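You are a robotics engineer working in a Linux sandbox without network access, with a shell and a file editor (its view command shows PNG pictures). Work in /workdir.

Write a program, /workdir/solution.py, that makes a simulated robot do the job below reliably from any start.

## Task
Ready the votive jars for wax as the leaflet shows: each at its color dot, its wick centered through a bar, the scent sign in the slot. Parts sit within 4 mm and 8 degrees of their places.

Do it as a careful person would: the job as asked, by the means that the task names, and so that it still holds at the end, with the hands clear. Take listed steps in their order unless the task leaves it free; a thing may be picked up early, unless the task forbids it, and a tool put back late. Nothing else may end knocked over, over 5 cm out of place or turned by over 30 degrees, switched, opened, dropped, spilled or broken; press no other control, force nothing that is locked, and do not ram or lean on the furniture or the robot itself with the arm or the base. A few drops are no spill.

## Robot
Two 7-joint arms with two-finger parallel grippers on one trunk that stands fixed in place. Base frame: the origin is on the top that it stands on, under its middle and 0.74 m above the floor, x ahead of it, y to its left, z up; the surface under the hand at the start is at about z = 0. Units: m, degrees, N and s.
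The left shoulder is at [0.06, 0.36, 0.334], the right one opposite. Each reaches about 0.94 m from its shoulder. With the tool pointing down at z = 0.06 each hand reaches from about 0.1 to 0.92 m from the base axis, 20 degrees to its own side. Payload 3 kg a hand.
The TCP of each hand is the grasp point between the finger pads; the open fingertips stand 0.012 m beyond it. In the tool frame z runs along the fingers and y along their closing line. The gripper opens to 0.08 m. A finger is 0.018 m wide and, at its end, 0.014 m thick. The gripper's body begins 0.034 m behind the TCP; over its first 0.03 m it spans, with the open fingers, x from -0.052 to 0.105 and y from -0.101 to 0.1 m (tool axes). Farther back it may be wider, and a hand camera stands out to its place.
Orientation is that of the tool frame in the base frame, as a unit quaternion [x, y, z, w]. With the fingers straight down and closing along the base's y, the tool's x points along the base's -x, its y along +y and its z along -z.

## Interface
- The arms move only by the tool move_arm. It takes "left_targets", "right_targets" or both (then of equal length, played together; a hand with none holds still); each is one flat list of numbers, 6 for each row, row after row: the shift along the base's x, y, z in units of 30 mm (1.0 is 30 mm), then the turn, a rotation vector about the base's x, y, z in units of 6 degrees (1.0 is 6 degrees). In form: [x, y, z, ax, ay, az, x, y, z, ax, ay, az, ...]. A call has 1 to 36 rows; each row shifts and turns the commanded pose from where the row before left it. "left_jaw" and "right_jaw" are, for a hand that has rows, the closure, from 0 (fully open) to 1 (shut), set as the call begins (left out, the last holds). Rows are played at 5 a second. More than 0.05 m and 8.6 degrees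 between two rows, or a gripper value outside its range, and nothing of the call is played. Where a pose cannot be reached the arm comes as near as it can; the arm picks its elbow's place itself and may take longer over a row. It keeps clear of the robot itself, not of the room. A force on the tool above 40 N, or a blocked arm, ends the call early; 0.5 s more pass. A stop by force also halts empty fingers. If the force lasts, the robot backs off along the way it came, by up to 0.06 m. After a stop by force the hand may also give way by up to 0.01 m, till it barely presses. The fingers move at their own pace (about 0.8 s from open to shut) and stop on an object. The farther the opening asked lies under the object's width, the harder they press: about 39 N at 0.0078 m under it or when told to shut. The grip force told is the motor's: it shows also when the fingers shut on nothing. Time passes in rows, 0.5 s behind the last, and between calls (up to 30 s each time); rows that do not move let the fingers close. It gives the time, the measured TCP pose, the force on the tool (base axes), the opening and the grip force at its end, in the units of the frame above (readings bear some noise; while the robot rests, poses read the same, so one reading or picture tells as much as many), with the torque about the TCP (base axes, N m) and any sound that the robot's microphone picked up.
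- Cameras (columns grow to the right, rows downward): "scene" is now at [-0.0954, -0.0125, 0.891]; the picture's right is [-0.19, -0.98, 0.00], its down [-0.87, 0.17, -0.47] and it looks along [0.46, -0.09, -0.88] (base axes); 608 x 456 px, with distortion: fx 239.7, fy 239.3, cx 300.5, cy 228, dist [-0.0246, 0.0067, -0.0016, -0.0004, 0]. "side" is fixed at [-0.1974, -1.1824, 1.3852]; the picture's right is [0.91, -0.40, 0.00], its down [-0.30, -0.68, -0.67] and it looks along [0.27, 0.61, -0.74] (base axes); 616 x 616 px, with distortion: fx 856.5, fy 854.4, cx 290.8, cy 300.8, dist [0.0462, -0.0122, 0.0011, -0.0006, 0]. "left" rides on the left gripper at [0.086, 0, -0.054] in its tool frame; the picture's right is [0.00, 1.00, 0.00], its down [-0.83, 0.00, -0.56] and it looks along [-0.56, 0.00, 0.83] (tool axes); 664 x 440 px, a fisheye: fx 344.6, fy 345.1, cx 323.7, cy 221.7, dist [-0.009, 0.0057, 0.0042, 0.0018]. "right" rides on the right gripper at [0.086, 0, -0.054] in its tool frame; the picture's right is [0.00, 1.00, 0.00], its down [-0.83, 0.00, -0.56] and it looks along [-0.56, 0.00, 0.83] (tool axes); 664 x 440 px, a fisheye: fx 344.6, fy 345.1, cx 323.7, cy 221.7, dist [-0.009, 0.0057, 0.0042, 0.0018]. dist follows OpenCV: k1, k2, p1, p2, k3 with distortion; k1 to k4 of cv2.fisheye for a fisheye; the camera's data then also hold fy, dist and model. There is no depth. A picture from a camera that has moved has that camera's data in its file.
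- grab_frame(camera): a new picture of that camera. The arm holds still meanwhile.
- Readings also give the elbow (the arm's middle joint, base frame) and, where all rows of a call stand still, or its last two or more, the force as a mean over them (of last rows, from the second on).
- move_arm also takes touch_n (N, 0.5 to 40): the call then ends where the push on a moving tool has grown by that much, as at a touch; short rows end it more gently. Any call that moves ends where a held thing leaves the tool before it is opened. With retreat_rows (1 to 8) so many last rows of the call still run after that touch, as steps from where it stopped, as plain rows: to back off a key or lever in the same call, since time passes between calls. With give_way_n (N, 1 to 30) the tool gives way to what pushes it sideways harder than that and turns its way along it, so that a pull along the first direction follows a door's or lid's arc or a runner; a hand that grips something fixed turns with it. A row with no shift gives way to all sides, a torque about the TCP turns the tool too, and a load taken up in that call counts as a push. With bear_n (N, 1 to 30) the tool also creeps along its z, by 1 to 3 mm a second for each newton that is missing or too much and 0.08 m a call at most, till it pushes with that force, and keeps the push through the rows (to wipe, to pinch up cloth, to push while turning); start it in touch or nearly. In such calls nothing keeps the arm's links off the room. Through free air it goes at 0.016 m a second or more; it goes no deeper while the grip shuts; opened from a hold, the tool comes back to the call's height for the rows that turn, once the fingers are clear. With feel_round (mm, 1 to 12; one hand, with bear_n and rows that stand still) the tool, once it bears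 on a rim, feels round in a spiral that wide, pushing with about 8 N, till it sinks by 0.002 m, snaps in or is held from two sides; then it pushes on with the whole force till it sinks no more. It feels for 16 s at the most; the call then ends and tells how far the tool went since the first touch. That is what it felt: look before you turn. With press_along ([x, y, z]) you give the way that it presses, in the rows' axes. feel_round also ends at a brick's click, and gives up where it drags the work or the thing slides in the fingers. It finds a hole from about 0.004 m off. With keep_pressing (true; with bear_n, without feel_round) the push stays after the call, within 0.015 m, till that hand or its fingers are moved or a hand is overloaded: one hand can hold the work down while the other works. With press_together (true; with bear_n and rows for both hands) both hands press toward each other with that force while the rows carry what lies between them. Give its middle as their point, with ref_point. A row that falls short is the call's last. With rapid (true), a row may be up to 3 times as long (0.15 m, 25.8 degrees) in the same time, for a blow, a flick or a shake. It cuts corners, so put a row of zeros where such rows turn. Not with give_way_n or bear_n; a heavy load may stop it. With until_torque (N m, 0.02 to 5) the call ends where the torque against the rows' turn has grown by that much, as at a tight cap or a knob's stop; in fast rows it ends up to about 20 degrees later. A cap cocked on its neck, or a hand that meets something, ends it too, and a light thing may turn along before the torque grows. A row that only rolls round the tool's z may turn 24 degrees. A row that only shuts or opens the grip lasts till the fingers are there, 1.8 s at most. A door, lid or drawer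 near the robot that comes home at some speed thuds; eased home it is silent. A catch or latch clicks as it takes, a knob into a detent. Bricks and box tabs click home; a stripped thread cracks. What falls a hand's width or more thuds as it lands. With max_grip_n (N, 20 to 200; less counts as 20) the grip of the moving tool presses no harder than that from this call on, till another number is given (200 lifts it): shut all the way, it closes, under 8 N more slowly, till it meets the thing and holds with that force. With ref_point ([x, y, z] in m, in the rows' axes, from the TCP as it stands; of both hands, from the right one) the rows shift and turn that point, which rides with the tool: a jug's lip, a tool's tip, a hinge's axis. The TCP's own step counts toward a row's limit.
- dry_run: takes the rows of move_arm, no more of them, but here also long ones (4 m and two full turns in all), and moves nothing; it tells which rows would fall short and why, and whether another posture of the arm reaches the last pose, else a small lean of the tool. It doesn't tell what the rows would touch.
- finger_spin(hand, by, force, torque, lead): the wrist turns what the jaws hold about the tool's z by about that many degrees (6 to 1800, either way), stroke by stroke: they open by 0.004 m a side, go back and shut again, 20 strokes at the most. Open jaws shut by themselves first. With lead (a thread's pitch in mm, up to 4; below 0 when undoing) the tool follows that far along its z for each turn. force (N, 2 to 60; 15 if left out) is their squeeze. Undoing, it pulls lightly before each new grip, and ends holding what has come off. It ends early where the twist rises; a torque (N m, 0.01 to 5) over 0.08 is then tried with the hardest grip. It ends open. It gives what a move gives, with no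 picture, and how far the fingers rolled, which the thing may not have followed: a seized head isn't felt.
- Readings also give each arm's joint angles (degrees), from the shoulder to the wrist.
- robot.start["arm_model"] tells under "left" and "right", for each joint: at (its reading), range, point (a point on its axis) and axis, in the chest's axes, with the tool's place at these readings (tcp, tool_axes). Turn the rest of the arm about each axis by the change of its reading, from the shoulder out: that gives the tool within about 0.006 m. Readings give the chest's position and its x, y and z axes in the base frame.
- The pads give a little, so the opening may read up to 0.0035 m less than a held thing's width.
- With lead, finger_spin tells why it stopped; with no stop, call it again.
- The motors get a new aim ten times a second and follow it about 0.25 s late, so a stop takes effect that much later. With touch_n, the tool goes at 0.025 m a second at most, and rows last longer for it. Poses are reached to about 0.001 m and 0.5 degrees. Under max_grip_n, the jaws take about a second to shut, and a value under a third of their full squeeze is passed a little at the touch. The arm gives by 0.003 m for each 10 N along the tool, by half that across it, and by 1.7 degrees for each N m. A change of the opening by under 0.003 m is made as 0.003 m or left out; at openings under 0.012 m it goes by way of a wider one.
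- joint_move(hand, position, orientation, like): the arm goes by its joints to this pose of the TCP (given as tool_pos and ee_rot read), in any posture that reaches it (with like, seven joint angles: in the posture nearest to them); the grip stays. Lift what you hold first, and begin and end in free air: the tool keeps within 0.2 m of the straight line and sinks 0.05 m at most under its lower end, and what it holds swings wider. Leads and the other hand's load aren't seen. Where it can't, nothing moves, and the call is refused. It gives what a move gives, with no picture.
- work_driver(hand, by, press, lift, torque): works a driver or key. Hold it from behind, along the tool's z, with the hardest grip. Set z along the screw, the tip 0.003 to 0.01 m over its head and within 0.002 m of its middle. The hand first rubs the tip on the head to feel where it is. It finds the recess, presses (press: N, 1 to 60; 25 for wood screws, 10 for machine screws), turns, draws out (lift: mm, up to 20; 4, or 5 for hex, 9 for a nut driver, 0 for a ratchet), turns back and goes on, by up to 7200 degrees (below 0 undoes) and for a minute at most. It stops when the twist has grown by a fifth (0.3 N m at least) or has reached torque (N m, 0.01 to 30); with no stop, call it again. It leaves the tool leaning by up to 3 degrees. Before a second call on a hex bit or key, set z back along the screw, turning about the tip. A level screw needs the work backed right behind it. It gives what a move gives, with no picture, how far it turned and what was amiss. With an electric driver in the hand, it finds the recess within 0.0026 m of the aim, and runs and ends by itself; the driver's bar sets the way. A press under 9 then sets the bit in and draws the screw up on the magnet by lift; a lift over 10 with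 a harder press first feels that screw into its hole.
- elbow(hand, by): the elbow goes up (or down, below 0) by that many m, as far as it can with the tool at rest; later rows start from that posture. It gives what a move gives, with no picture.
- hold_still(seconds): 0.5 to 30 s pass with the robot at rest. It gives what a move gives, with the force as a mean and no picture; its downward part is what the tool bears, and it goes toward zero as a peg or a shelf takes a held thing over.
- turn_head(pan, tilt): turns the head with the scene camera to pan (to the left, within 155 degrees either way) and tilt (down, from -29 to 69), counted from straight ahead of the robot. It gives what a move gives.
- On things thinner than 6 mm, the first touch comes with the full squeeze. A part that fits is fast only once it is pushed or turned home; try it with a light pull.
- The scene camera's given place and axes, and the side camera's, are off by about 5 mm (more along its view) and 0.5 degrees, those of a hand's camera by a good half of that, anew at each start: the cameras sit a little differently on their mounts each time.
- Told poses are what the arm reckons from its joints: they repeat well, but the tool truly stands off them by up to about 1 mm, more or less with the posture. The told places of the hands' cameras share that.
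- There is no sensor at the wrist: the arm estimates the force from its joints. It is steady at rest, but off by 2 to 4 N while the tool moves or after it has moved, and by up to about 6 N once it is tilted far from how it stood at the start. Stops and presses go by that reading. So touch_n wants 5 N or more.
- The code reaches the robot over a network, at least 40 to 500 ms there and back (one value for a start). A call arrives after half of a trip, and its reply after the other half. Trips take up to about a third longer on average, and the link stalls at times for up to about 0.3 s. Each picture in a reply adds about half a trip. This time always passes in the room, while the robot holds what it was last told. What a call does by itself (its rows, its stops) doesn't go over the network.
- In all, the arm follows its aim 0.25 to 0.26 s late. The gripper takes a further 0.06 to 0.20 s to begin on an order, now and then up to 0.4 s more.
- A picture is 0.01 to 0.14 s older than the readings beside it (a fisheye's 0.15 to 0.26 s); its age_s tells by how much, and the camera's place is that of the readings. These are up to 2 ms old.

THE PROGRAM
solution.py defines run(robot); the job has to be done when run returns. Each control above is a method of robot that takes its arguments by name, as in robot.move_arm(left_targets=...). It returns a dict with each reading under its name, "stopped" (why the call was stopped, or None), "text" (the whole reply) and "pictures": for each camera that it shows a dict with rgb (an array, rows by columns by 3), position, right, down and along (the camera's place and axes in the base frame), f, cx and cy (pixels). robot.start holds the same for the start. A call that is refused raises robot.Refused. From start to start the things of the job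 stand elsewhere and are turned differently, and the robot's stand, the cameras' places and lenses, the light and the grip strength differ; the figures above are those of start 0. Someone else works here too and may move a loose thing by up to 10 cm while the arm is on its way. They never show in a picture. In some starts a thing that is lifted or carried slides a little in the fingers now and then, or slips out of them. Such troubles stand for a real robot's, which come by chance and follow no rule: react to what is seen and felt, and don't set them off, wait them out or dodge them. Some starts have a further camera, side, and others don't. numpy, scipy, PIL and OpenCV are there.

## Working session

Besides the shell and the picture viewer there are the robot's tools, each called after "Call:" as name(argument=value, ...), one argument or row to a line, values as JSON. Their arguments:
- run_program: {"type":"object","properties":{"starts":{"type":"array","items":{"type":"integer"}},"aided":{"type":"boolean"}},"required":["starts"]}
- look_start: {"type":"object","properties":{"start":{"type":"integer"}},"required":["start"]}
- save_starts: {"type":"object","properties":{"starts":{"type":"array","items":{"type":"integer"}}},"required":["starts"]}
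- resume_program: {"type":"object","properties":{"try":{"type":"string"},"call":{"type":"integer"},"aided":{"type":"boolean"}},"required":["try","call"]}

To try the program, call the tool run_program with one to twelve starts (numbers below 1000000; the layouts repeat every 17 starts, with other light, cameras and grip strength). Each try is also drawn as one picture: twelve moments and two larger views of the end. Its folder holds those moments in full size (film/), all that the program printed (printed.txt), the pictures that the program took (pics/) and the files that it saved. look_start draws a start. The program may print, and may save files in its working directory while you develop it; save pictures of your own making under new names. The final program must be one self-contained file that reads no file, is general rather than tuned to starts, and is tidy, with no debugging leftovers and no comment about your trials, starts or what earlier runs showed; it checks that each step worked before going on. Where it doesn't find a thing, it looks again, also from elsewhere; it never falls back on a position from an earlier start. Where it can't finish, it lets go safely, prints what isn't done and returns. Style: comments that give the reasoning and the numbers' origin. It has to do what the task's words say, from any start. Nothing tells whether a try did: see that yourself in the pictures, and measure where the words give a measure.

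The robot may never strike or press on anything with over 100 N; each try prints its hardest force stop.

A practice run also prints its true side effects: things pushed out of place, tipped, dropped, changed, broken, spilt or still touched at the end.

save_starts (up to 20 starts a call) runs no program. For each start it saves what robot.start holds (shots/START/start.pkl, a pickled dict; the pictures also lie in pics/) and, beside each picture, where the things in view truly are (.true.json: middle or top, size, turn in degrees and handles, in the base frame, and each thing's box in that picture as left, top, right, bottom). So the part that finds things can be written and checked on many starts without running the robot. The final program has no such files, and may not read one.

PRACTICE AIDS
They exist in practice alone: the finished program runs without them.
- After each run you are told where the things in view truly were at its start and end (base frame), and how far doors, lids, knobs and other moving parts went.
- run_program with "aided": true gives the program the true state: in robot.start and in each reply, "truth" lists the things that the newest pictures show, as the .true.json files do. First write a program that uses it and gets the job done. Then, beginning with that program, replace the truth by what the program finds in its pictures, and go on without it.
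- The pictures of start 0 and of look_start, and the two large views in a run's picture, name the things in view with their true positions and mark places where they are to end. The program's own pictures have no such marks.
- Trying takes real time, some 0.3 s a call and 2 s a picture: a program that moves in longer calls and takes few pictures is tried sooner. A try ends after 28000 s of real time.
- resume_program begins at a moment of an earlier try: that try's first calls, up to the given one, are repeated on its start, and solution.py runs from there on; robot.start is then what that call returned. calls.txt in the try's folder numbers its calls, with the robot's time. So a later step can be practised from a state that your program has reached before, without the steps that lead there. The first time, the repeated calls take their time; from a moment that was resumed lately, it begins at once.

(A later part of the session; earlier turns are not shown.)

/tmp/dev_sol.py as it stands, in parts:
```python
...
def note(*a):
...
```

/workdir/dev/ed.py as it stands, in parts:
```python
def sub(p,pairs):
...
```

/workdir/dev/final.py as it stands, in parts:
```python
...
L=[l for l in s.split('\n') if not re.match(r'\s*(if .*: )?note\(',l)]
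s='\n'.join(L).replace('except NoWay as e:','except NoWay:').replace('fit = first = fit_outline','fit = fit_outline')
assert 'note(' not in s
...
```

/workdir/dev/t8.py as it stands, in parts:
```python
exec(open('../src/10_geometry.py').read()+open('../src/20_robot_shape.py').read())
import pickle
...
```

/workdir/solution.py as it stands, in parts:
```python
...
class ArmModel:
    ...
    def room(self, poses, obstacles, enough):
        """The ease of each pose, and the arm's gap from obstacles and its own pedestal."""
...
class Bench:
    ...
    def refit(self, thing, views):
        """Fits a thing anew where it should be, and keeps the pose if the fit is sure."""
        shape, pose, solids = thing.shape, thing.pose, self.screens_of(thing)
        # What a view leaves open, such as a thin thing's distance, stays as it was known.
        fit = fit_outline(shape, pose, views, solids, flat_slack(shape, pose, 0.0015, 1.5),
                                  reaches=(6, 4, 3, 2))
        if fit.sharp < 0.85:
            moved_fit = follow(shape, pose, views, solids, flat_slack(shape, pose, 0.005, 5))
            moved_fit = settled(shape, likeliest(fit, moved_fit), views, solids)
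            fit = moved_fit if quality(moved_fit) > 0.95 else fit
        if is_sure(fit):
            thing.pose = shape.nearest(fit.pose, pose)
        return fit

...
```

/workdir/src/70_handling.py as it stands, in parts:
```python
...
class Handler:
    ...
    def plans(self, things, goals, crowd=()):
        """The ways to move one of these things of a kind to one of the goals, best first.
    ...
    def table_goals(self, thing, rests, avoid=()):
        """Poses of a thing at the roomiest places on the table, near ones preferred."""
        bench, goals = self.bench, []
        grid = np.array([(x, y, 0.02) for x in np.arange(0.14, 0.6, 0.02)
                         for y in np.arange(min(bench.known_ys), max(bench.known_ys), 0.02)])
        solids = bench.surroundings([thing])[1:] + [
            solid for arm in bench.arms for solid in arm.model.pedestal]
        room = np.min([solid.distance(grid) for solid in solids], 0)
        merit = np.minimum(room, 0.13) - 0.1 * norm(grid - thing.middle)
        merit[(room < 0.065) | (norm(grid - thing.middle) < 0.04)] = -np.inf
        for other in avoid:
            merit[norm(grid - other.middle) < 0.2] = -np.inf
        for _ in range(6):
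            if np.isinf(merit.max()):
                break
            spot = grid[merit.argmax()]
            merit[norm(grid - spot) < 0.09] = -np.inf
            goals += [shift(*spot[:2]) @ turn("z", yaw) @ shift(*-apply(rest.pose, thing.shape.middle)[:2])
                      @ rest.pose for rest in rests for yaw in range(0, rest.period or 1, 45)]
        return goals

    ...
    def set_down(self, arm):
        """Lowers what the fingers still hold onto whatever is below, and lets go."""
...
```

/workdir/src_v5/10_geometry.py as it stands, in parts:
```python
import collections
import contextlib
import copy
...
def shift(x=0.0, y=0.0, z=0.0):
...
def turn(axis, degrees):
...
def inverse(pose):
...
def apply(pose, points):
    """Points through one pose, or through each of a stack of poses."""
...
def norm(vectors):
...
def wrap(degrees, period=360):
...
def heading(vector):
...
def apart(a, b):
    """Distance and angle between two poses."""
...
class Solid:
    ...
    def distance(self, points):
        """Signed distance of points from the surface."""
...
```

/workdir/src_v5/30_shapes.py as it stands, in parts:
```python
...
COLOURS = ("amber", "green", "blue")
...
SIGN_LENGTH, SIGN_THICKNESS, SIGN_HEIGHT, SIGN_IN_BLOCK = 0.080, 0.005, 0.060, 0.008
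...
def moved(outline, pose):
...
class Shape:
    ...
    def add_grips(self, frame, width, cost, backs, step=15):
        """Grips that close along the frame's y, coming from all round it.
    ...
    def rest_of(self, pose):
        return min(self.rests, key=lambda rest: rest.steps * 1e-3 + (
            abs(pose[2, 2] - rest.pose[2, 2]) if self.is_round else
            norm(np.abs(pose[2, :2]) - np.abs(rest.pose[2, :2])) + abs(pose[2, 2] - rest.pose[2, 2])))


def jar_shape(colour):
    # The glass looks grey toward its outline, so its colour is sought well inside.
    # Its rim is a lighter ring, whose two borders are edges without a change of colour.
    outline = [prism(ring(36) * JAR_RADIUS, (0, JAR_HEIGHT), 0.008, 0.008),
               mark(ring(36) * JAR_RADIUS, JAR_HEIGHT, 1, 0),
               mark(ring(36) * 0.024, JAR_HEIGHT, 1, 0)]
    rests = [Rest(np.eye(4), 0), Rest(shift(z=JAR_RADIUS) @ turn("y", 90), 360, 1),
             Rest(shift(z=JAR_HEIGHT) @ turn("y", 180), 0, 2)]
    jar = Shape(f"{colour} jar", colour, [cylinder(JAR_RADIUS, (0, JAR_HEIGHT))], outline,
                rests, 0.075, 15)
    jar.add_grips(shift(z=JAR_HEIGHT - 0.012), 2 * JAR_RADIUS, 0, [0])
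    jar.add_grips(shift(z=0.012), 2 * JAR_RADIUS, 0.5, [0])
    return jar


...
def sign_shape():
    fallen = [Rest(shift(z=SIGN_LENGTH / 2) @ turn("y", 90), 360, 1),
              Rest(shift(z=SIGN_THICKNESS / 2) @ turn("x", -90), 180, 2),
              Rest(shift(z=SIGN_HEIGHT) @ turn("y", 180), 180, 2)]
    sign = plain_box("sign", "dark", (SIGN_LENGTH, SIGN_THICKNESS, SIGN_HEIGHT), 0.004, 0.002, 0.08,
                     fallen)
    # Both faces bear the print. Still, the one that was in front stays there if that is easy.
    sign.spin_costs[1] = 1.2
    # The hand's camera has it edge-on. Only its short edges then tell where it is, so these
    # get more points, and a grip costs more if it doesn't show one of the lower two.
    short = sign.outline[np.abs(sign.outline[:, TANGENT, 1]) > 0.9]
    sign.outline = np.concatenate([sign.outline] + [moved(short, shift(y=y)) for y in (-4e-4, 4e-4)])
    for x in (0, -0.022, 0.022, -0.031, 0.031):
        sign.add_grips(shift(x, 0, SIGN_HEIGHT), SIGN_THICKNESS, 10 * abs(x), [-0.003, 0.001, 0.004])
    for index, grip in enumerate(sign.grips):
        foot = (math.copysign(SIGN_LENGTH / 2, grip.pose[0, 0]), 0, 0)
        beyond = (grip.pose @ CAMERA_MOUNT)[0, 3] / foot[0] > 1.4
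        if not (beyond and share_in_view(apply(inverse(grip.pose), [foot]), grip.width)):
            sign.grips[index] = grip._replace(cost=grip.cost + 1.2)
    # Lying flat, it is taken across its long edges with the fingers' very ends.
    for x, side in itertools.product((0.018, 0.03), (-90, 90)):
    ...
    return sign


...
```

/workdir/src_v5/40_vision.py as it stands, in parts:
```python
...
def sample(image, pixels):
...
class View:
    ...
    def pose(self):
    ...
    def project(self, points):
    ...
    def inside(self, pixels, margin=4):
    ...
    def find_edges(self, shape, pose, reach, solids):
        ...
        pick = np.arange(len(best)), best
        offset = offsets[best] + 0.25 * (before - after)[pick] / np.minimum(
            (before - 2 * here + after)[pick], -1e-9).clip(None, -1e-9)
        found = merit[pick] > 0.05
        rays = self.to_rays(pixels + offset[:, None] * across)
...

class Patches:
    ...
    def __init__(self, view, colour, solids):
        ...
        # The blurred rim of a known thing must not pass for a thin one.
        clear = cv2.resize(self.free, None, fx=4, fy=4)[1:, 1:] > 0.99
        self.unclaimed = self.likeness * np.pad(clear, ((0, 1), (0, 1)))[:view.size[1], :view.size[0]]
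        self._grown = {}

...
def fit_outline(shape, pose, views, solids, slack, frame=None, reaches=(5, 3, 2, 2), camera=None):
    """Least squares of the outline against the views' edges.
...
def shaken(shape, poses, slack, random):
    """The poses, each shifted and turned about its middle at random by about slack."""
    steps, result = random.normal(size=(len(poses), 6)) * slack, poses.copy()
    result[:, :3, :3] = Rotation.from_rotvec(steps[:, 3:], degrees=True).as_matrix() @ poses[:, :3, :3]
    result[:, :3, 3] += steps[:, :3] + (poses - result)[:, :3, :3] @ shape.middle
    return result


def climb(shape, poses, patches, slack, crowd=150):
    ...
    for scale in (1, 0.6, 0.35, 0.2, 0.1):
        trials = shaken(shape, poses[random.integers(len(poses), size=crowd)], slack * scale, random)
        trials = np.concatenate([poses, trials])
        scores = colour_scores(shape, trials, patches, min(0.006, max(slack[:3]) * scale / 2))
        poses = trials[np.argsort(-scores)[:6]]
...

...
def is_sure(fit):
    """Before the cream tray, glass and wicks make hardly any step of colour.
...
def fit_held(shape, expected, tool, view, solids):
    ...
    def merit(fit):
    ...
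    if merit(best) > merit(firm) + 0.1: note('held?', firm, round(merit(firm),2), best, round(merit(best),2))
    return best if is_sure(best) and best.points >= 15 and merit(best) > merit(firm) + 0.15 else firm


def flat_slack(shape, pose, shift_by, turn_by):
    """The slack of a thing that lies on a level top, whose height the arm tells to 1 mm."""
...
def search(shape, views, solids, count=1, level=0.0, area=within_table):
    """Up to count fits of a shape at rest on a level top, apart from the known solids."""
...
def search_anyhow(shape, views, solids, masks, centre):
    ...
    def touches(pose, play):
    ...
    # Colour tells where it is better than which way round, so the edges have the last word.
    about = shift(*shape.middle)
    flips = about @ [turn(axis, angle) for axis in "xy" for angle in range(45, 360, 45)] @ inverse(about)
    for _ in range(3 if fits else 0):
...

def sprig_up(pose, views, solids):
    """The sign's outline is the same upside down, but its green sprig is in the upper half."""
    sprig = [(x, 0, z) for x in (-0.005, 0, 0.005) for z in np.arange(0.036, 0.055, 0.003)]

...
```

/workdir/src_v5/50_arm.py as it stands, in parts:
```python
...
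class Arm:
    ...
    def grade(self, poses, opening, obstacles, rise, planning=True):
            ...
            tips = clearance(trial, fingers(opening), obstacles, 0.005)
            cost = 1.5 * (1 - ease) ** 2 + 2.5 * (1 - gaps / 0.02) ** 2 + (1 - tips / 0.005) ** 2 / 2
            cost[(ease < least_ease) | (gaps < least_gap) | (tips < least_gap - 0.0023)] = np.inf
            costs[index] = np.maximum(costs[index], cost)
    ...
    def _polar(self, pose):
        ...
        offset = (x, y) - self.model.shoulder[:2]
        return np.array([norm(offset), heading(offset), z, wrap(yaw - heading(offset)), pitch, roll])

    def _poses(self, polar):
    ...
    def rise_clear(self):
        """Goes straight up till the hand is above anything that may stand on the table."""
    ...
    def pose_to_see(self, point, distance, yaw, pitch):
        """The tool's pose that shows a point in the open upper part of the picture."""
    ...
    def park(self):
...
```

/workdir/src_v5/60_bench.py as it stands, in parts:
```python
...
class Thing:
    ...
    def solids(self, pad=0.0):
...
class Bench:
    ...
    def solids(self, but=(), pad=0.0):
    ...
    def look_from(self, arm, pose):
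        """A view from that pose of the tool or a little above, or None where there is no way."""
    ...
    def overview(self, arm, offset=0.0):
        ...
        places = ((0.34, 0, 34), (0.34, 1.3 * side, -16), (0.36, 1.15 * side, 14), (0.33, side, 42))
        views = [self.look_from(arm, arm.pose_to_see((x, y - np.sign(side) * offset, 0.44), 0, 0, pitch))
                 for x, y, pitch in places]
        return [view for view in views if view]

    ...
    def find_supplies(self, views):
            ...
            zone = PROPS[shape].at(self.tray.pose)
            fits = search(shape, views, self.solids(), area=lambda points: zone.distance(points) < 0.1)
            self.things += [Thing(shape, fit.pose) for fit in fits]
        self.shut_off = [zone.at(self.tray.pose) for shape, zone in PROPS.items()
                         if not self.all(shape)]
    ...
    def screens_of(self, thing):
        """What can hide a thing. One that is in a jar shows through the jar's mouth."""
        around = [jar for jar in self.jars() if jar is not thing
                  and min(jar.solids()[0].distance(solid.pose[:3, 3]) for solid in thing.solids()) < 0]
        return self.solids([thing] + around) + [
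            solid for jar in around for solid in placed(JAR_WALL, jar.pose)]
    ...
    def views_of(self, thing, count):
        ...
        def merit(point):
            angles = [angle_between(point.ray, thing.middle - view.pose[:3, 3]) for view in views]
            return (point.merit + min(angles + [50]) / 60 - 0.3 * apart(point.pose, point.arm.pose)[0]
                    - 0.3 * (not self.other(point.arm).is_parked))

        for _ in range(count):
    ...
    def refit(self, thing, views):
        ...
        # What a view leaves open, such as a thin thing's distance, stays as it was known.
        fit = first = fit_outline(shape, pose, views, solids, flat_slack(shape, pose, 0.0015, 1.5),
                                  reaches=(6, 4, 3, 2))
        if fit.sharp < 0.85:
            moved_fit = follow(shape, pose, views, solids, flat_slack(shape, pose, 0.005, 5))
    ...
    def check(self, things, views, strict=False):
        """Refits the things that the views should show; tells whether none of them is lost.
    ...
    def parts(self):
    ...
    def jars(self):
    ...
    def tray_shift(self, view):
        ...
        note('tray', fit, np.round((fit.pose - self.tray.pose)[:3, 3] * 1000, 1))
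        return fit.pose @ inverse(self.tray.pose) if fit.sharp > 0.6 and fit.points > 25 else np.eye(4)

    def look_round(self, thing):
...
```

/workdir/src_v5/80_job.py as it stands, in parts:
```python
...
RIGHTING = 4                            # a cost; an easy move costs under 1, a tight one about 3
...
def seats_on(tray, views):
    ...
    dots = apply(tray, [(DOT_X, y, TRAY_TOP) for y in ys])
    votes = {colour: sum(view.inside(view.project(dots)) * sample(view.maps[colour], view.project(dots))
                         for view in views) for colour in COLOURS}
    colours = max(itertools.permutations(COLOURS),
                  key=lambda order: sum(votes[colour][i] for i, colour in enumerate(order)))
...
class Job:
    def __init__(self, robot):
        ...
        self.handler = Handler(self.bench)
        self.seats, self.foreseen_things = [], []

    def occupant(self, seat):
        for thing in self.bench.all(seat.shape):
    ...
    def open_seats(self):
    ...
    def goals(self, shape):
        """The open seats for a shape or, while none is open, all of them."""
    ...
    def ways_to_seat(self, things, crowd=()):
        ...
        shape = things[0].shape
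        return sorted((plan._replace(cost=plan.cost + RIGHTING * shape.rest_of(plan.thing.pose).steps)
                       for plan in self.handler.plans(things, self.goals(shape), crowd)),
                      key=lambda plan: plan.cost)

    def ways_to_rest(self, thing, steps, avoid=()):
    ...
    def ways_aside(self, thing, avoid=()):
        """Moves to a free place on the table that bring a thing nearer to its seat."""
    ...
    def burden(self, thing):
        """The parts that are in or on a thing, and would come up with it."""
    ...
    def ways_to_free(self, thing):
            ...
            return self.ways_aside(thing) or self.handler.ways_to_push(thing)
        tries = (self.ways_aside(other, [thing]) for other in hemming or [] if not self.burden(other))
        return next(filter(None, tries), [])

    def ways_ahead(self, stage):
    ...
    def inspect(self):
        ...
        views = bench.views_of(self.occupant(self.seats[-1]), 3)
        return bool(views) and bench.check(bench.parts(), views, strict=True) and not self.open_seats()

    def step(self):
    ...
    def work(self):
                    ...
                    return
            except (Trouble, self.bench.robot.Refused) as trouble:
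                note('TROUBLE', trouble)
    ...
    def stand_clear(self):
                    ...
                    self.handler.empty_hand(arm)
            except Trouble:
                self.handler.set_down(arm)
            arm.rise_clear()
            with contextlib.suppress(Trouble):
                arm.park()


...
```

```bash
cd /workdir/dev; python3 - <<'EOF'
from ed import sub
sub('10_geometry.py',[
('import collections\nimport contextlib','''"""Readies three votive jars for wax: jars, wicks, bars and the scent sign, in the leaflet's order.

The hands' cameras survey the table and are trued up on the tray. Each part is found by its colour
and located by fitting its outline to edges. One move at a time is then planned against solids
that stand for the robot and the room. A part is looked at before it is gripped, in the fingers,
and after it is put down; what has been moved or has fallen is sought anew and the plan is redone.
"""

import collections
import contextlib'''),
])
sub('30_shapes.py',[
(('''        return min(self.rests, key=lambda rest: rest.steps * 1e-3 + (''','\n\ndef jar_shape'),
'''        """The way of lying that is nearest to a pose, told by how its axes stand to the upright."""
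        def unlikeness(rest):
            sides = 0 if self.is_round else norm(np.abs(pose[2, :2]) - np.abs(rest.pose[2, :2]))
            return sides + abs(pose[2, 2] - rest.pose[2, 2]) + rest.steps * 1e-3

        return min(self.rests, key=unlikeness)
'''),
('''    sign.outline = np.concatenate([sign.outline] + [moved(short, shift(y=y)) for y in (-4e-4, 4e-4)])
''','''    sign.outline = np.vstack([sign.outline] + [moved(short, shift(y=y)) for y in (-4e-4, 4e-4)])
'''),
('''        sign.add_grips(shift(x, 0, SIGN_HEIGHT), SIGN_THICKNESS, 10 * abs(x), [-0.003, 0.001, 0.004])
''','''        sign.add_grips(shift(x, 0, SIGN_HEIGHT), SIGN_THICKNESS, 10 * abs(x),
                       [-0.003, 0.001, 0.004])
'''),
])
sub('40_vision.py',[
('''        offset = offsets[best] + 0.25 * (before - after)[pick] / np.minimum(
            (before - 2 * here + after)[pick], -1e-9).clip(None, -1e-9)
''','''        # A parabola through the steepest sample and its neighbours places the edge between them.
        bend = np.minimum((before - 2 * here + after)[pick], -1e-9)
        offset = offsets[best] + 0.25 * (before - after)[pick] / bend
'''),
('''        clear = cv2.resize(self.free, None, fx=4, fy=4)[1:, 1:] > 0.99
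        self.unclaimed = self.likeness * np.pad(clear, ((0, 1), (0, 1)))[:view.size[1], :view.size[0]]
''','''        clear = np.pad(cv2.resize(self.free, None, fx=4, fy=4)[1:, 1:] > 0.99, (0, 1))
        self.unclaimed = self.likeness * clear[:view.size[1], :view.size[0]]
'''),
('''    result[:, :3, :3] = Rotation.from_rotvec(steps[:, 3:], degrees=True).as_matrix() @ poses[:, :3, :3]
''','''    turns = Rotation.from_rotvec(steps[:, 3:], degrees=True).as_matrix()
    result[:, :3, :3] = turns @ poses[:, :3, :3]
'''),
('''        trials = shaken(shape, poses[random.integers(len(poses), size=crowd)], slack * scale, random)
        trials = np.concatenate([poses, trials])
''','''        parents = poses[random.integers(len(poses), size=crowd)]
        trials = np.concatenate([poses, shaken(shape, parents, slack * scale, random)])
'''),
('''    return best if is_sure(best) and best.points >= 15 and merit(best) > merit(firm) + 0.15 else firm
''','''    has_slid = is_sure(best) and best.points >= 15 and merit(best) > merit(firm) + 0.15
    return best if has_slid else firm
'''),
(('''    about = shift(*shape.middle)
    flips =''','\n\ndef sprig_up'),'''    flips = [shift(*shape.middle) @ turn(axis, angle) @ shift(*-shape.middle)
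             for axis in "xy" for angle in range(45, 360, 45)]
    for _ in range(3 if fits else 0):
        fits += map(fitted, max(fits, key=evidence).pose @ flips)
        copies = np.array([max(fits, key=evidence).pose] * 16)
        fits += map(fitted, shaken(shape, copies, slack, random))
    fits = [fit for fit in fits if is_sure(fit) and fit.points > 40 and touches(fit.pose, 0.004)]
    return sorted(fits, key=evidence)[-1:]
'''),
])
sub('50_arm.py',[
('''            cost = 1.5 * (1 - ease) ** 2 + 2.5 * (1 - gaps / 0.02) ** 2 + (1 - tips / 0.005) ** 2 / 2
''','''            cost = (1.5 * (1 - ease) ** 2 + 2.5 * (1 - gaps / 0.02) ** 2
                    + 0.5 * (1 - tips / 0.005) ** 2)
'''),
('''        return np.array([norm(offset), heading(offset), z, wrap(yaw - heading(offset)), pitch, roll])
''','''        azimuth = heading(offset)
        return np.array([norm(offset), azimuth, z, wrap(yaw - azimuth), pitch, roll])
'''),
])
sub('60_bench.py',[
('''        views = [self.look_from(arm, arm.pose_to_see((x, y - np.sign(side) * offset, 0.44), 0, 0, pitch))
                 for x, y, pitch in places]
''','''        poses = [arm.pose_to_see((x, y - np.sign(side) * offset, 0.44), 0, 0, pitch)
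                 for x, y, pitch in places]
        views = [self.look_from(arm, pose) for pose in poses]
'''),
('''            fits = search(shape, views, self.solids(), area=lambda points: zone.distance(points) < 0.1)
''','''            fits = search(shape, views, self.solids(),
                          area=lambda points: zone.distance(points) < 0.1)
'''),
('''        around = [jar for jar in self.jars() if jar is not thing
                  and min(jar.solids()[0].distance(solid.pose[:3, 3]) for solid in thing.solids()) < 0]
''','''        middles = np.array([solid.pose[:3, 3] for solid in thing.solids()])
        around = [jar for jar in self.jars()
                  if jar is not thing and jar.solids()[0].distance(middles).min() < 0]
'''),
('''            return (point.merit + min(angles + [50]) / 60 - 0.3 * apart(point.pose, point.arm.pose)[0]
                    - 0.3 * (not self.other(point.arm).is_parked))
''','''            effort = apart(point.pose, point.arm.pose)[0] + (not self.other(point.arm).is_parked)
            return point.merit + min(angles + [50]) / 60 - 0.3 * effort
'''),
('''        return fit.pose @ inverse(self.tray.pose) if fit.sharp > 0.6 and fit.points > 25 else np.eye(4)
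''','''        is_clear = fit.sharp > 0.6 and fit.points > 25
        return fit.pose @ inverse(self.tray.pose) if is_clear else np.eye(4)
'''),
('''        fit = first = fit_outline(shape, pose, views, solids, flat_slack(shape, pose, 0.0015, 1.5),
                                  reaches=(6, 4, 3, 2))
''','''        fit = fit_outline(shape, pose, views, solids, flat_slack(shape, pose, 0.0015, 1.5),
                          reaches=(6, 4, 3, 2))
        note('', first := fit) if 0 else (first := fit)
'''),
])
sub('70_handling.py',[
('''            goals += [shift(*spot[:2]) @ turn("z", yaw) @ shift(*-apply(rest.pose, thing.shape.middle)[:2])
                      @ rest.pose for rest in rests for yaw in range(0, rest.period or 1, 45)]
''','''            for rest in rests:
                centred = shift(*-apply(rest.pose, thing.shape.middle)[:2]) @ rest.pose
                goals += [shift(*spot[:2]) @ turn("z", yaw) @ centred
                          for yaw in range(0, rest.period or 1, 45)]
'''),
])
sub('80_job.py',[
('''    votes = {colour: sum(view.inside(view.project(dots)) * sample(view.maps[colour], view.project(dots))
                         for view in views) for colour in COLOURS}
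''','''    shown = [(view, view.project(dots)) for view in views]
    votes = {colour: sum(view.inside(pixels) * sample(view.maps[colour], pixels)
                         for view, pixels in shown) for colour in COLOURS}
'''),
('''        return sorted((plan._replace(cost=plan.cost + RIGHTING * shape.rest_of(plan.thing.pose).steps)
                       for plan in self.handler.plans(things, self.goals(shape), crowd)),
                      key=lambda plan: plan.cost)
''','''        plans = [plan._replace(cost=plan.cost + RIGHTING * shape.rest_of(plan.thing.pose).steps)
                 for plan in self.handler.plans(things, self.goals(shape), crowd)]
        return sorted(plans, key=lambda plan: plan.cost)
'''),
('''        tries = (self.ways_aside(other, [thing]) for other in hemming or [] if not self.burden(other))
''','''        tries = (self.ways_aside(other, [thing])
                 for other in hemming or [] if not self.burden(other))
'''),
('''        return bool(views) and bench.check(bench.parts(), views, strict=True) and not self.open_seats()
''','''        is_seen = bool(views) and bench.check(bench.parts(), views, strict=True)
        return is_seen and not self.open_seats()
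'''),
('''        self.seats, self.foreseen_things = [], []
''','''        self.seats, self.foreseen_things = [], []
        self.mishaps = (Trouble, robot.Refused)
'''),
('''            except (Trouble, self.bench.robot.Refused) as trouble:''','''            except self.mishaps as trouble:'''),
('''            except Trouble:
                self.handler.set_down(arm)
            arm.rise_clear()
            with contextlib.suppress(Trouble):
                arm.park()
''','''            except self.mishaps:
                self.handler.set_down(arm)
            with contextlib.suppress(*self.mishaps):
                arm.rise_clear()
                arm.park()
'''),
])
s=open('final.py').read().replace(""".replace('fit = first = fit_outline','fit = fit_outline')""","")
open('final.py','w').write(s)
EOF
python3 final.py; cat > lint.py <<'EOF'
import ast,re,collections
s=open('/workdir/solution.py').read(); T=ast.parse(s)
words=collections.Counter(re.findall(r'\w+',s))
for n in ast.walk(T):
    if isinstance(n,(ast.FunctionDef,ast.ClassDef)) and words[n.name]<2 and not n.name.startswith('__'): print('unused def',n.name)
    if isinstance(n,ast.FunctionDef):
        loads={x.id for x in ast.walk(n) if isinstance(x,ast.Name) and isinstance(x.ctx,ast.Load)}
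        for x in ast.walk(n):
            if isinstance(x,ast.Name) and isinstance(x.ctx,ast.Store) and x.id not in loads and x.id!='_': print('unused local',n.name,x.id)
        for a in n.args.args:
            if a.arg not in loads and a.arg!='self': print('unused arg',n.name,a.arg)
    if isinstance(n,ast.Attribute) and isinstance(n.ctx,ast.Store) and words[n.attr]<2: print('unused attr',n.attr)
for n in T.body:
    if isinstance(n,ast.Assign):
        for x in ast.walk(n):
            if isinstance(x,ast.Name) and isinstance(x.ctx,ast.Store) and words[x.id]<2: print('unused const',x.id)
EOF
python3 lint.py
```

```text
2413 lines; long: []
unused def run
```

```bash
cd /workdir/dev; grep -n "twist\b\|\"twist\"\|pad=\|solids(pad\|, pad" ../src/*.py | cut -c1-150
```

```text
../src/10_geometry.py:92:    def __init__(self, pose, half, is_round=False, pad=0.0, samples=None):
../src/10_geometry.py:94:        self.is_round, self.pad = is_round, pad
../src/10_geometry.py:111:    def at(self, pose, pad=0.0):
../src/10_geometry.py:143:def box(xs, ys, zs, pad=0.0):
../src/10_geometry.py:145:    return Solid(shift(*(low + high) / 2), (high - low) / 2, pad=pad)
../src/10_geometry.py:148:def cylinder(radius, zs, pad=0.0):
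../src/10_geometry.py:149:    return Solid(shift(z=sum(zs) / 2), (radius, radius, abs(zs[1] - zs[0]) / 2), True, pad)
../src/10_geometry.py:160:def placed(solids, pose, pad=0.0):
../src/10_geometry.py:161:    return [solid.at(pose, pad) for solid in solids]
../src/20_robot_shape.py:126:        twist = np.degrees(np.arctan2((beside * poses[:, :3, 1]).sum(1) * -1,
../src/20_robot_shape.py:132:            (twist - self.twist_range[0]) / 25, (self.twist_range[1] - twist) / 25])
../src/20_robot_shape.py:136:        return dict(ease=np.minimum(ease, 1), twist=twist, outward=outward, sideways=sideways,
../src/60_bench.py:13:    def solids(self, pad=0.0):
../src/60_bench.py:14:        return placed(self.shape.solids, self.pose, pad)
../src/60_bench.py:64:    def solids(self, but=(), pad=0.0):
../src/60_bench.py:65:        return [solid for thing in self.things if thing not in but for solid in thing.solids(pad)]
```

```bash
cd /workdir; ls; ls dev; wc -l src/*.py; cat dev/build.sh; cat dev/final.py
```

```text
dev
pics
runs
shots
solution.py
src
src_v1
src_v2
src_v3
src_v4
src_v5
start0
v
b1.py
b2.py
b3.py
b4.py
build.sh
c1.py
e1.py
e2.py
e3.py
e4.py
e5.py
e6.py
e7.py
e8.py
e9.py
ed.py
final.py
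g0.py
g1.py
g2.py
g3.py
g4.py
h1.py
lint.py
logm.py
logm2.py
m1.py
mont.py
off.py
p1.py
p2.py
p3.py
p4.py
p5.py
p6.py
p7.py
q1.py
q2.py
q3.py
s1.py
s2.py
s3.py
s4.py
s5.py
s6.py
spy.py
sum.py
t1.py
t2.py
t3.py
t4.py
t5.py
t6.py
t7.py
t8.py
vis0.py
w1.py
w2.py
xlib.py
   192 src/10_geometry.py
   150 src/20_robot_shape.py
   249 src/30_shapes.py
   544 src/40_vision.py
   283 src/50_arm.py
   347 src/60_bench.py
   399 src/70_handling.py
   263 src/80_job.py
  2427 total
#!/bin/bash
cd /workdir; cat src/*.py dev/spy.py dev/e7.py > solution.py; python3 -c "import solution"
import glob,re
s=''.join(open(f).read() for f in sorted(glob.glob('/workdir/src/*.py')))
L=[l for l in s.split('\n') if not re.match(r'\s*(if .*: )?note\(',l)]
s='\n'.join(L).replace('except NoWay as e:','except NoWay:')
assert 'note(' not in s
open('/workdir/solution.py','w').write(s); compile(s,'solution.py','exec')
print(len(L),'lines; long:',[i+1 for i,l in enumerate(s.split('\n')) if len(l)>100])
```

```bash
cd /workdir; cat src/10_geometry.py src/20_robot_shape.py
```

```text
"""Readies three votive jars for wax: jars, wicks, bars and the scent sign, in the leaflet's order.

The hands' cameras survey the table and are trued up on the tray. Each part is found by its colour
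and located by fitting its outline to edges. One move at a time is then planned against solids
that stand for the robot and the room. A part is looked at before it is gripped, in the fingers,
and after it is put down; what has been moved or has fallen is sought anew and the plan is redone.
"""

import collections
import contextlib
import copy
import functools
import itertools
import math

import cv2
import numpy as np
from scipy.sparse.csgraph import dijkstra
from scipy.spatial.transform import Rotation


# ----------------------------------------------------------------------------
# Poses and solids. A pose is a 4 x 4 matrix; lengths are in m, angles in degrees.
# ----------------------------------------------------------------------------

def pose_of(position=(0, 0, 0), axes=np.eye(3)):
    pose = np.eye(4)
    pose[:3, :3], pose[:3, 3] = axes, position
    return pose


def shift(x=0.0, y=0.0, z=0.0):
    return pose_of((x, y, z))


def turn(axis, degrees):
    return pose_of(axes=Rotation.from_euler(axis, degrees, degrees=True).as_matrix())


def nudge(step):
    """The pose for a shift (first three numbers) and a rotation vector in radians."""
    return pose_of(step[:3], cv2.Rodrigues(np.array(step[3:6], float))[0])


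def inverse(pose):
    return np.linalg.inv(pose)


def apply(pose, points):
    """Points through one pose, or through each of a stack of poses."""
    points = np.asarray(points, float)
    if pose.ndim == 2:
        return points @ pose[:3, :3].T + pose[:3, 3]
    return points @ pose[:, :3, :3].transpose(0, 2, 1) + pose[:, None, :3, 3]


def norm(vectors):
    return np.sqrt(np.einsum("...i,...i", vectors, vectors))


def unit(vectors):
    return vectors / (norm(vectors)[..., None] + 1e-12)


def wrap(degrees, period=360):
    return (degrees + period / 2) % period - period / 2


def heading(vector):
    return math.degrees(math.atan2(vector[1], vector[0]))


def angle_between(a, b):
    return math.degrees(math.acos(np.clip(unit(a) @ unit(b), -1, 1)))


def apart(a, b):
    """Distance and angle between two poses."""
    cosine = (np.trace(a[:3, :3].T @ b[:3, :3]) - 1) / 2
    return norm(a[:3, 3] - b[:3, 3]), math.degrees(math.acos(np.clip(cosine, -1, 1)))


def ring(count):
    """Unit vectors round the z axis."""
    angles = np.arange(count) * 2 * np.pi / count
    return np.stack([np.cos(angles), np.sin(angles), 0 * angles], 1)


class Solid:
    """A box, or with is_round a cylinder along z, grown all round by pad."""

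    def __init__(self, pose, half, is_round=False, pad=0.0, samples=None):
        self.pose, self.half = pose, np.array(half, float)
        self.is_round, self.pad = is_round, pad
        self.radius = norm(self.half[1:] if is_round else self.half) + pad
        self.samples = self._edge_samples() if samples is None else samples

    def _edge_samples(self):
        # Convex bodies first meet with an edge or a corner, so edge points stand
        # for the whole. Walls and table need none: the hand's own edges meet them.
        if self.half.max() > 0.5:
            return np.zeros((0, 3))
        ticks = [np.linspace(-h, h, 1 + math.ceil(2 * h / 0.008)) for h in self.half]
        if self.is_round:
            rim = ring(max(1, round(2 * np.pi * self.half[0] / 0.008))) * self.half
            return np.vstack([rim + (0, 0, z) for z in (-self.half[2], self.half[2])]
                             + [[(0, 0, z) for z in ticks[2]]])
        grid = np.stack(np.meshgrid(*ticks), -1).reshape(-1, 3)
        return grid[(np.abs(grid) >= self.half - 1e-9).sum(1) >= 2]

    def at(self, pose, pad=0.0):
        return Solid(pose @ self.pose, self.half, self.is_round, self.pad + pad, self.samples)

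    def local_distance(self, points):
        x, y, z = np.moveaxis(points, -1, 0)
        if self.is_round:
            overs = [np.sqrt(x * x + y * y) - self.half[0], np.abs(z) - self.half[2]]
        else:
            overs = [np.abs(along) - half for along, half in zip((x, y, z), self.half)]
        outside = np.sqrt(sum(np.maximum(over, 0) ** 2 for over in overs))
        return outside + np.minimum(functools.reduce(np.maximum, overs), 0) - self.pad

    def distance(self, points):
        """Signed distance of points from the surface."""
        return self.local_distance((points - self.pose[:3, 3]) @ self.pose[:3, :3])

    def blocks(self, eye, points):
        """Whether the solid lies on the line from the eye to each point."""
        start = (eye - self.pose[:3, 3]) @ self.pose[:3, :3]
        rays = (points - eye) @ self.pose[:3, :3] + 1e-12
        half = np.maximum(self.half + self.pad, 0)
        crossings = np.stack([(-half - start) / rays, (half - start) / rays])
        enter, leave = crossings.min(0).max(1), crossings.max(0).min(1)
        if self.is_round:
            square = (rays[:, :2] ** 2).sum(1)
            nearest = -rays[:, :2] @ start[:2] / square
            chord = nearest ** 2 - (start[:2] @ start[:2] - half[0] ** 2) / square
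            root = np.sqrt(np.maximum(chord, 0))
            enter, leave = np.maximum(enter, nearest - root), np.minimum(leave, nearest + root)
        return np.maximum(enter, 0) < np.minimum(leave, 1)


def box(xs, ys, zs, pad=0.0):
    low, high = np.sort([xs, ys, zs], axis=1).T
    return Solid(shift(*(low + high) / 2), (high - low) / 2, pad=pad)


def cylinder(radius, zs, pad=0.0):
    return Solid(shift(z=sum(zs) / 2), (radius, radius, abs(zs[1] - zs[0]) / 2), True, pad)


def capsule(start, end, radius):
    start, end = np.array(start, float), np.array(end, float)
    along = unit(end - start)
    across = unit(np.cross(along, np.eye(3)[np.argmin(np.abs(along))]))
    axes = np.stack([across, np.cross(along, across), along], 1)
    return Solid(pose_of((start + end) / 2, axes), (0, 0, norm(end - start) / 2), True, radius)


def placed(solids, pose, pad=0.0):
    return [solid.at(pose, pad) for solid in solids]


def hidden_from(eye, points, solids):
    result = np.zeros(len(points), bool)
    centres = np.reshape([solid.pose[:3, 3] for solid in solids], (-1, 3)) - eye
    aside = norm(centres) ** 2 - (unit(points - eye) @ centres.T).max(0, initial=0) ** 2
    for solid, square in zip(solids, aside):
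        if square < (solid.radius + abs(solid.pad)) ** 2:
            result |= solid.blocks(eye, points)
    return result


def clearance(poses, carried, obstacles, enough):
    """For each pose, the gap (told up to enough) between carried solids and obstacles."""
    gaps = np.full(len(poses), enough)
    extent = max(norm(solid.pose[:3, 3]) + solid.radius for solid in carried) + enough
    obstacles = [each for each in obstacles if (each.distance(poses[:, :3, 3]) < extent).any()]
    for solid in carried:
        frames = poses @ solid.pose
        for obstacle in obstacles:
            near = np.flatnonzero(obstacle.distance(frames[:, :3, 3]) - solid.radius < gaps)
            near = near[gaps[near] > -0.01]
            if not len(near):
                continue
            relative = inverse(obstacle.pose) @ frames[near]
            gap = obstacle.local_distance(apply(relative, solid.samples)).min(1) - solid.pad
            if len(obstacle.samples):
                theirs = (obstacle.samples - relative[:, None, :3, 3]) @ relative[:, :3, :3]
                gap = np.minimum(gap, solid.local_distance(theirs).min(1) - obstacle.pad)
            gaps[near] = np.minimum(gaps[near], gap)
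    return gaps


# ----------------------------------------------------------------------------
# The robot's shape and reach
# ----------------------------------------------------------------------------

HANDS = ("left", "right")
FULL_OPENING = 0.08
FINGERTIP = 0.012                       # beyond the TCP
TOOL_DOWN = np.diag([-1.0, 1.0, -1.0])  # fingers down, closing along the base's y
# The hand camera's nominal mount: it looks 34 degrees off the fingers' direction.
CAMERA_MOUNT = shift(0.086, 0, -0.054) @ turn("y", -34.2) @ turn("z", 90)

# Outlines within the given envelope of the gripper, as one hand's camera shows the other.
HAND_BODY = [
    box((-0.020, 0.020), (-0.094, 0.094), (-0.042, -0.034)),
    box((-0.025, 0.025), (-0.102, 0.102), (-0.062, -0.040)),
    box((-0.032, 0.032), (-0.102, 0.102), (-0.105, -0.060)),
    box((-0.053, -0.020), (-0.018, 0.018), (-0.090, -0.039)),   # block on its back
    box((0.070, 0.110), (-0.015, 0.015), (-0.088, -0.043)),     # camera
    box((0.030, 0.080), (-0.010, 0.010), (-0.100, -0.062)),     # camera bracket
    capsule((0, 0, -0.135), (0, 0, -0.240), 0.052),             # last link
]
FINGER = [box((-0.009, 0.009), (0, 0.014), (-0.006, FINGERTIP)),
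          box((-0.010, 0.010), (0.002, 0.020), (-0.016, -0.006)),
          box((-0.0105, 0.0105), (0.006, 0.027), (-0.034, -0.016))]
# The head's post: its foot, the plate on that, and the pole that leans back.
HEAD_POST = [cylinder(0.05, (0, 0.09)), box((-0.10, 0.08), (-0.028, 0.028), (0.085, 0.115)),
             capsule((-0.01, 0, 0.1), (-0.165, 0, 0.85), 0.028)]


def fingers(opening):
    return [solid.at(turn("z", side) @ shift(y=opening / 2))
            for solid in FINGER for side in (0, 180)]


def share_in_view(points, opening):
    """The share of these points (tool frame) that the hand's camera sees past the fingers."""
    local = apply(inverse(CAMERA_MOUNT), points)
    # The picture reaches 36 degrees above and below the camera's axis.
    inside = np.abs(local[:, 1]) < 0.72 * local[:, 2]
    screens = placed(fingers(opening), np.eye(4), 0.002)
    return np.mean(inside & ~hidden_from(CAMERA_MOUNT[:3, 3], points, screens))


def tool_poses(states):
    """Poses from rows of (x, y, z, yaw, pitch, roll).

    All angles zero is fingers down with the camera toward the robot. Pitch turns
    about the closing line; above zero it lifts the camera over the fingertips.
    """
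    states = np.atleast_2d(states)
    poses = np.tile(np.eye(4), (len(states), 1, 1))
    angles = states[:, 3:] * (1, 1, -1)
    poses[:, :3, :3] = Rotation.from_euler("ZYX", angles, degrees=True).as_matrix() @ TOOL_DOWN
    poses[:, :3, 3] = states[:, :3]
    return poses


def states_of(poses):
    poses = poses.reshape(-1, 4, 4)
    angles = Rotation.from_matrix(poses[:, :3, :3] @ TOOL_DOWN).as_euler("ZYX", degrees=True)
    return np.hstack([poses[:, :3, 3], angles * (1, 1, -1)])


class ArmModel:
    """Where an arm's links are: as its joints read, or for a planned pose of the tool."""

    # From the joints' places in arm_model: shoulder to elbow, elbow to wrist, and
    # the last joint's offset from the wrist, beside and along the tool.
    UPPER, FORE, BESIDE, ALONG = 0.3266, 0.3928, 0.088, 0.207
    # The elbow's range leaves 0.213 to 0.719 m between shoulder and wrist.
    SPAN = (0.232, 0.695)

    def __init__(self, model, chest):
        self.model, self.chest = model, np.array(chest)
        self.shoulder = self.chest + model["point"][1]
        # The last joint's range, as a turn of the tool against the arm's plane.
        sense = -np.array(model["axis"][6]) @ np.array(model["tool_axes"][2])
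        low, high = np.sort(np.sign(sense) * np.array(model["range"][6]))
        self.twist_range = max(low + 12, -170), min(high - 12, 170)
        foot = shift(*self.shoulder[:2])
        self.pedestal = placed([cylinder(0.074, (0, 0.06)), cylinder(0.062, (0.06, 0.30)),
                                box((-0.155, 0.01), (-0.095, 0.095), (0, 0.10))], foot)
        # The shoulder turns with the arm; its x points the way that the arm reaches.
        self.shoulder_solids = [capsule((0, -0.065, 0), (0, 0.065, 0), 0.066),
                                capsule((0, -0.035, -0.07), (0, 0.035, -0.07), 0.062)]

    def links(self, angles):
        """Solids round the links from shoulder to wrist at these joint readings."""
        pose, points, axes = shift(*self.chest), [], []
        for angle, at, point, axis in zip(angles, self.model["at"], self.model["point"],
                                          self.model["axis"]):
            points.append(apply(pose, point))
            axes.append(pose[:3, :3] @ axis)
            spin = nudge(np.r_[0, 0, 0, np.radians(angle - at) * np.array(axis)])
            pose = pose @ shift(*point) @ spin @ shift(*-np.array(point))
        solids = [capsule(points[i] - 0.065 * axes[i], points[i] + 0.065 * axes[i], 0.064)
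                  for i in (1, 3, 5)]
        return solids + [capsule(points[1], points[2], 0.068), capsule(points[2], points[3], 0.068),
                         capsule(points[3], points[5], 0.075),
                         capsule(points[1] - (0, 0, 0.07), points[1], 0.09)]

    def posture(self, poses):
        """The elbow-up posture that the arm prefers, for each of a stack of tool poses."""
        along = poses[:, :3, 2]
        joint = poses[:, :3, 3] - self.ALONG * along - self.shoulder
        fore = unit(joint * (1, 1, 0)) + (0, 0, -0.6)
        for _ in range(12):
            # The wrist's offset lies in the plane of the forearm and the tool.
            beside = unit(fore - along * (fore * along).sum(1, keepdims=True))
            wrist = joint - self.BESIDE * beside
            span = norm(wrist)
            outward = unit(wrist * (1, 1, 0))
            cosine = (self.UPPER ** 2 + span ** 2 - self.FORE ** 2) / (2 * self.UPPER * span)
            rise = np.arcsin(wrist[:, 2] / span) + np.arccos(np.clip(cosine, -1, 1))
            elbow = self.UPPER * (outward * np.cos(rise)[:, None]
                                  + np.outer(np.sin(rise), (0, 0, 1)))
            # The forearm's own axis passes 12 degrees above the line from the elbow.
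            slope = np.arctan2((wrist - elbow)[:, 2], ((wrist - elbow) * outward).sum(1)) - 0.212
            fore = outward * np.cos(slope)[:, None] + np.outer(np.sin(slope), (0, 0, 1))
        sideways = np.cross((0, 0, 1), outward)
        hinge = np.cross(beside, along)
        bend = np.degrees(np.arccos(np.clip((fore * along).sum(1), -1, 1)))
        roll = np.degrees(np.arccos(np.clip((hinge * sideways).sum(1), -1, 1)))
        twist = np.degrees(np.arctan2((beside * poses[:, :3, 1]).sum(1) * -1,
                                      (beside * poses[:, :3, 0]).sum(1) * -1))
        # Ease: 0 at a limit, 1 well inside all of them. A straight wrist is singular.
        ease = np.minimum.reduce([
            (span - self.SPAN[0]) / 0.05, (self.SPAN[1] - span) / 0.05, (bend - 18) / 15,
            (135 - bend) / 20, (115 - roll) / 35, (norm(wrist[:, :2]) - 0.12) / 0.06,
            (twist - self.twist_range[0]) / 25, (self.twist_range[1] - twist) / 25])
        balls = [(wrist + side * hinge, 0.056) for side in (-0.06, 0, 0.06)]
        balls += [(wrist + (elbow - wrist) * share, 0.07) for share in (0.25, 0.5, 0.75)]
        balls += [(elbow + side * sideways, 0.066) for side in (-0.065, 0.065)]
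        return dict(ease=np.minimum(ease, 1), twist=twist, outward=outward, sideways=sideways,
                    centres=np.stack([c for c, _ in balls], 1) + self.shoulder,
                    radii=np.array([r for _, r in balls]))

    def room(self, poses, obstacles, enough):
        """The ease of each pose, and the arm's gap from obstacles and its own pedestal."""
        posture = self.posture(poses)
        gaps = np.full(len(poses), enough)
        for obstacle in obstacles + self.pedestal:
            gaps = np.minimum(gaps, (obstacle.distance(posture["centres"])
                                     - posture["radii"]).min(1))
        frames = np.tile(shift(*self.shoulder), (len(poses), 1, 1))
        frames[:, :3, 0], frames[:, :3, 1] = posture["outward"], posture["sideways"]
        own = clearance(inverse(frames) @ poses, HAND_BODY, self.shoulder_solids, enough)
        return posture["ease"], np.minimum(gaps, own)
```

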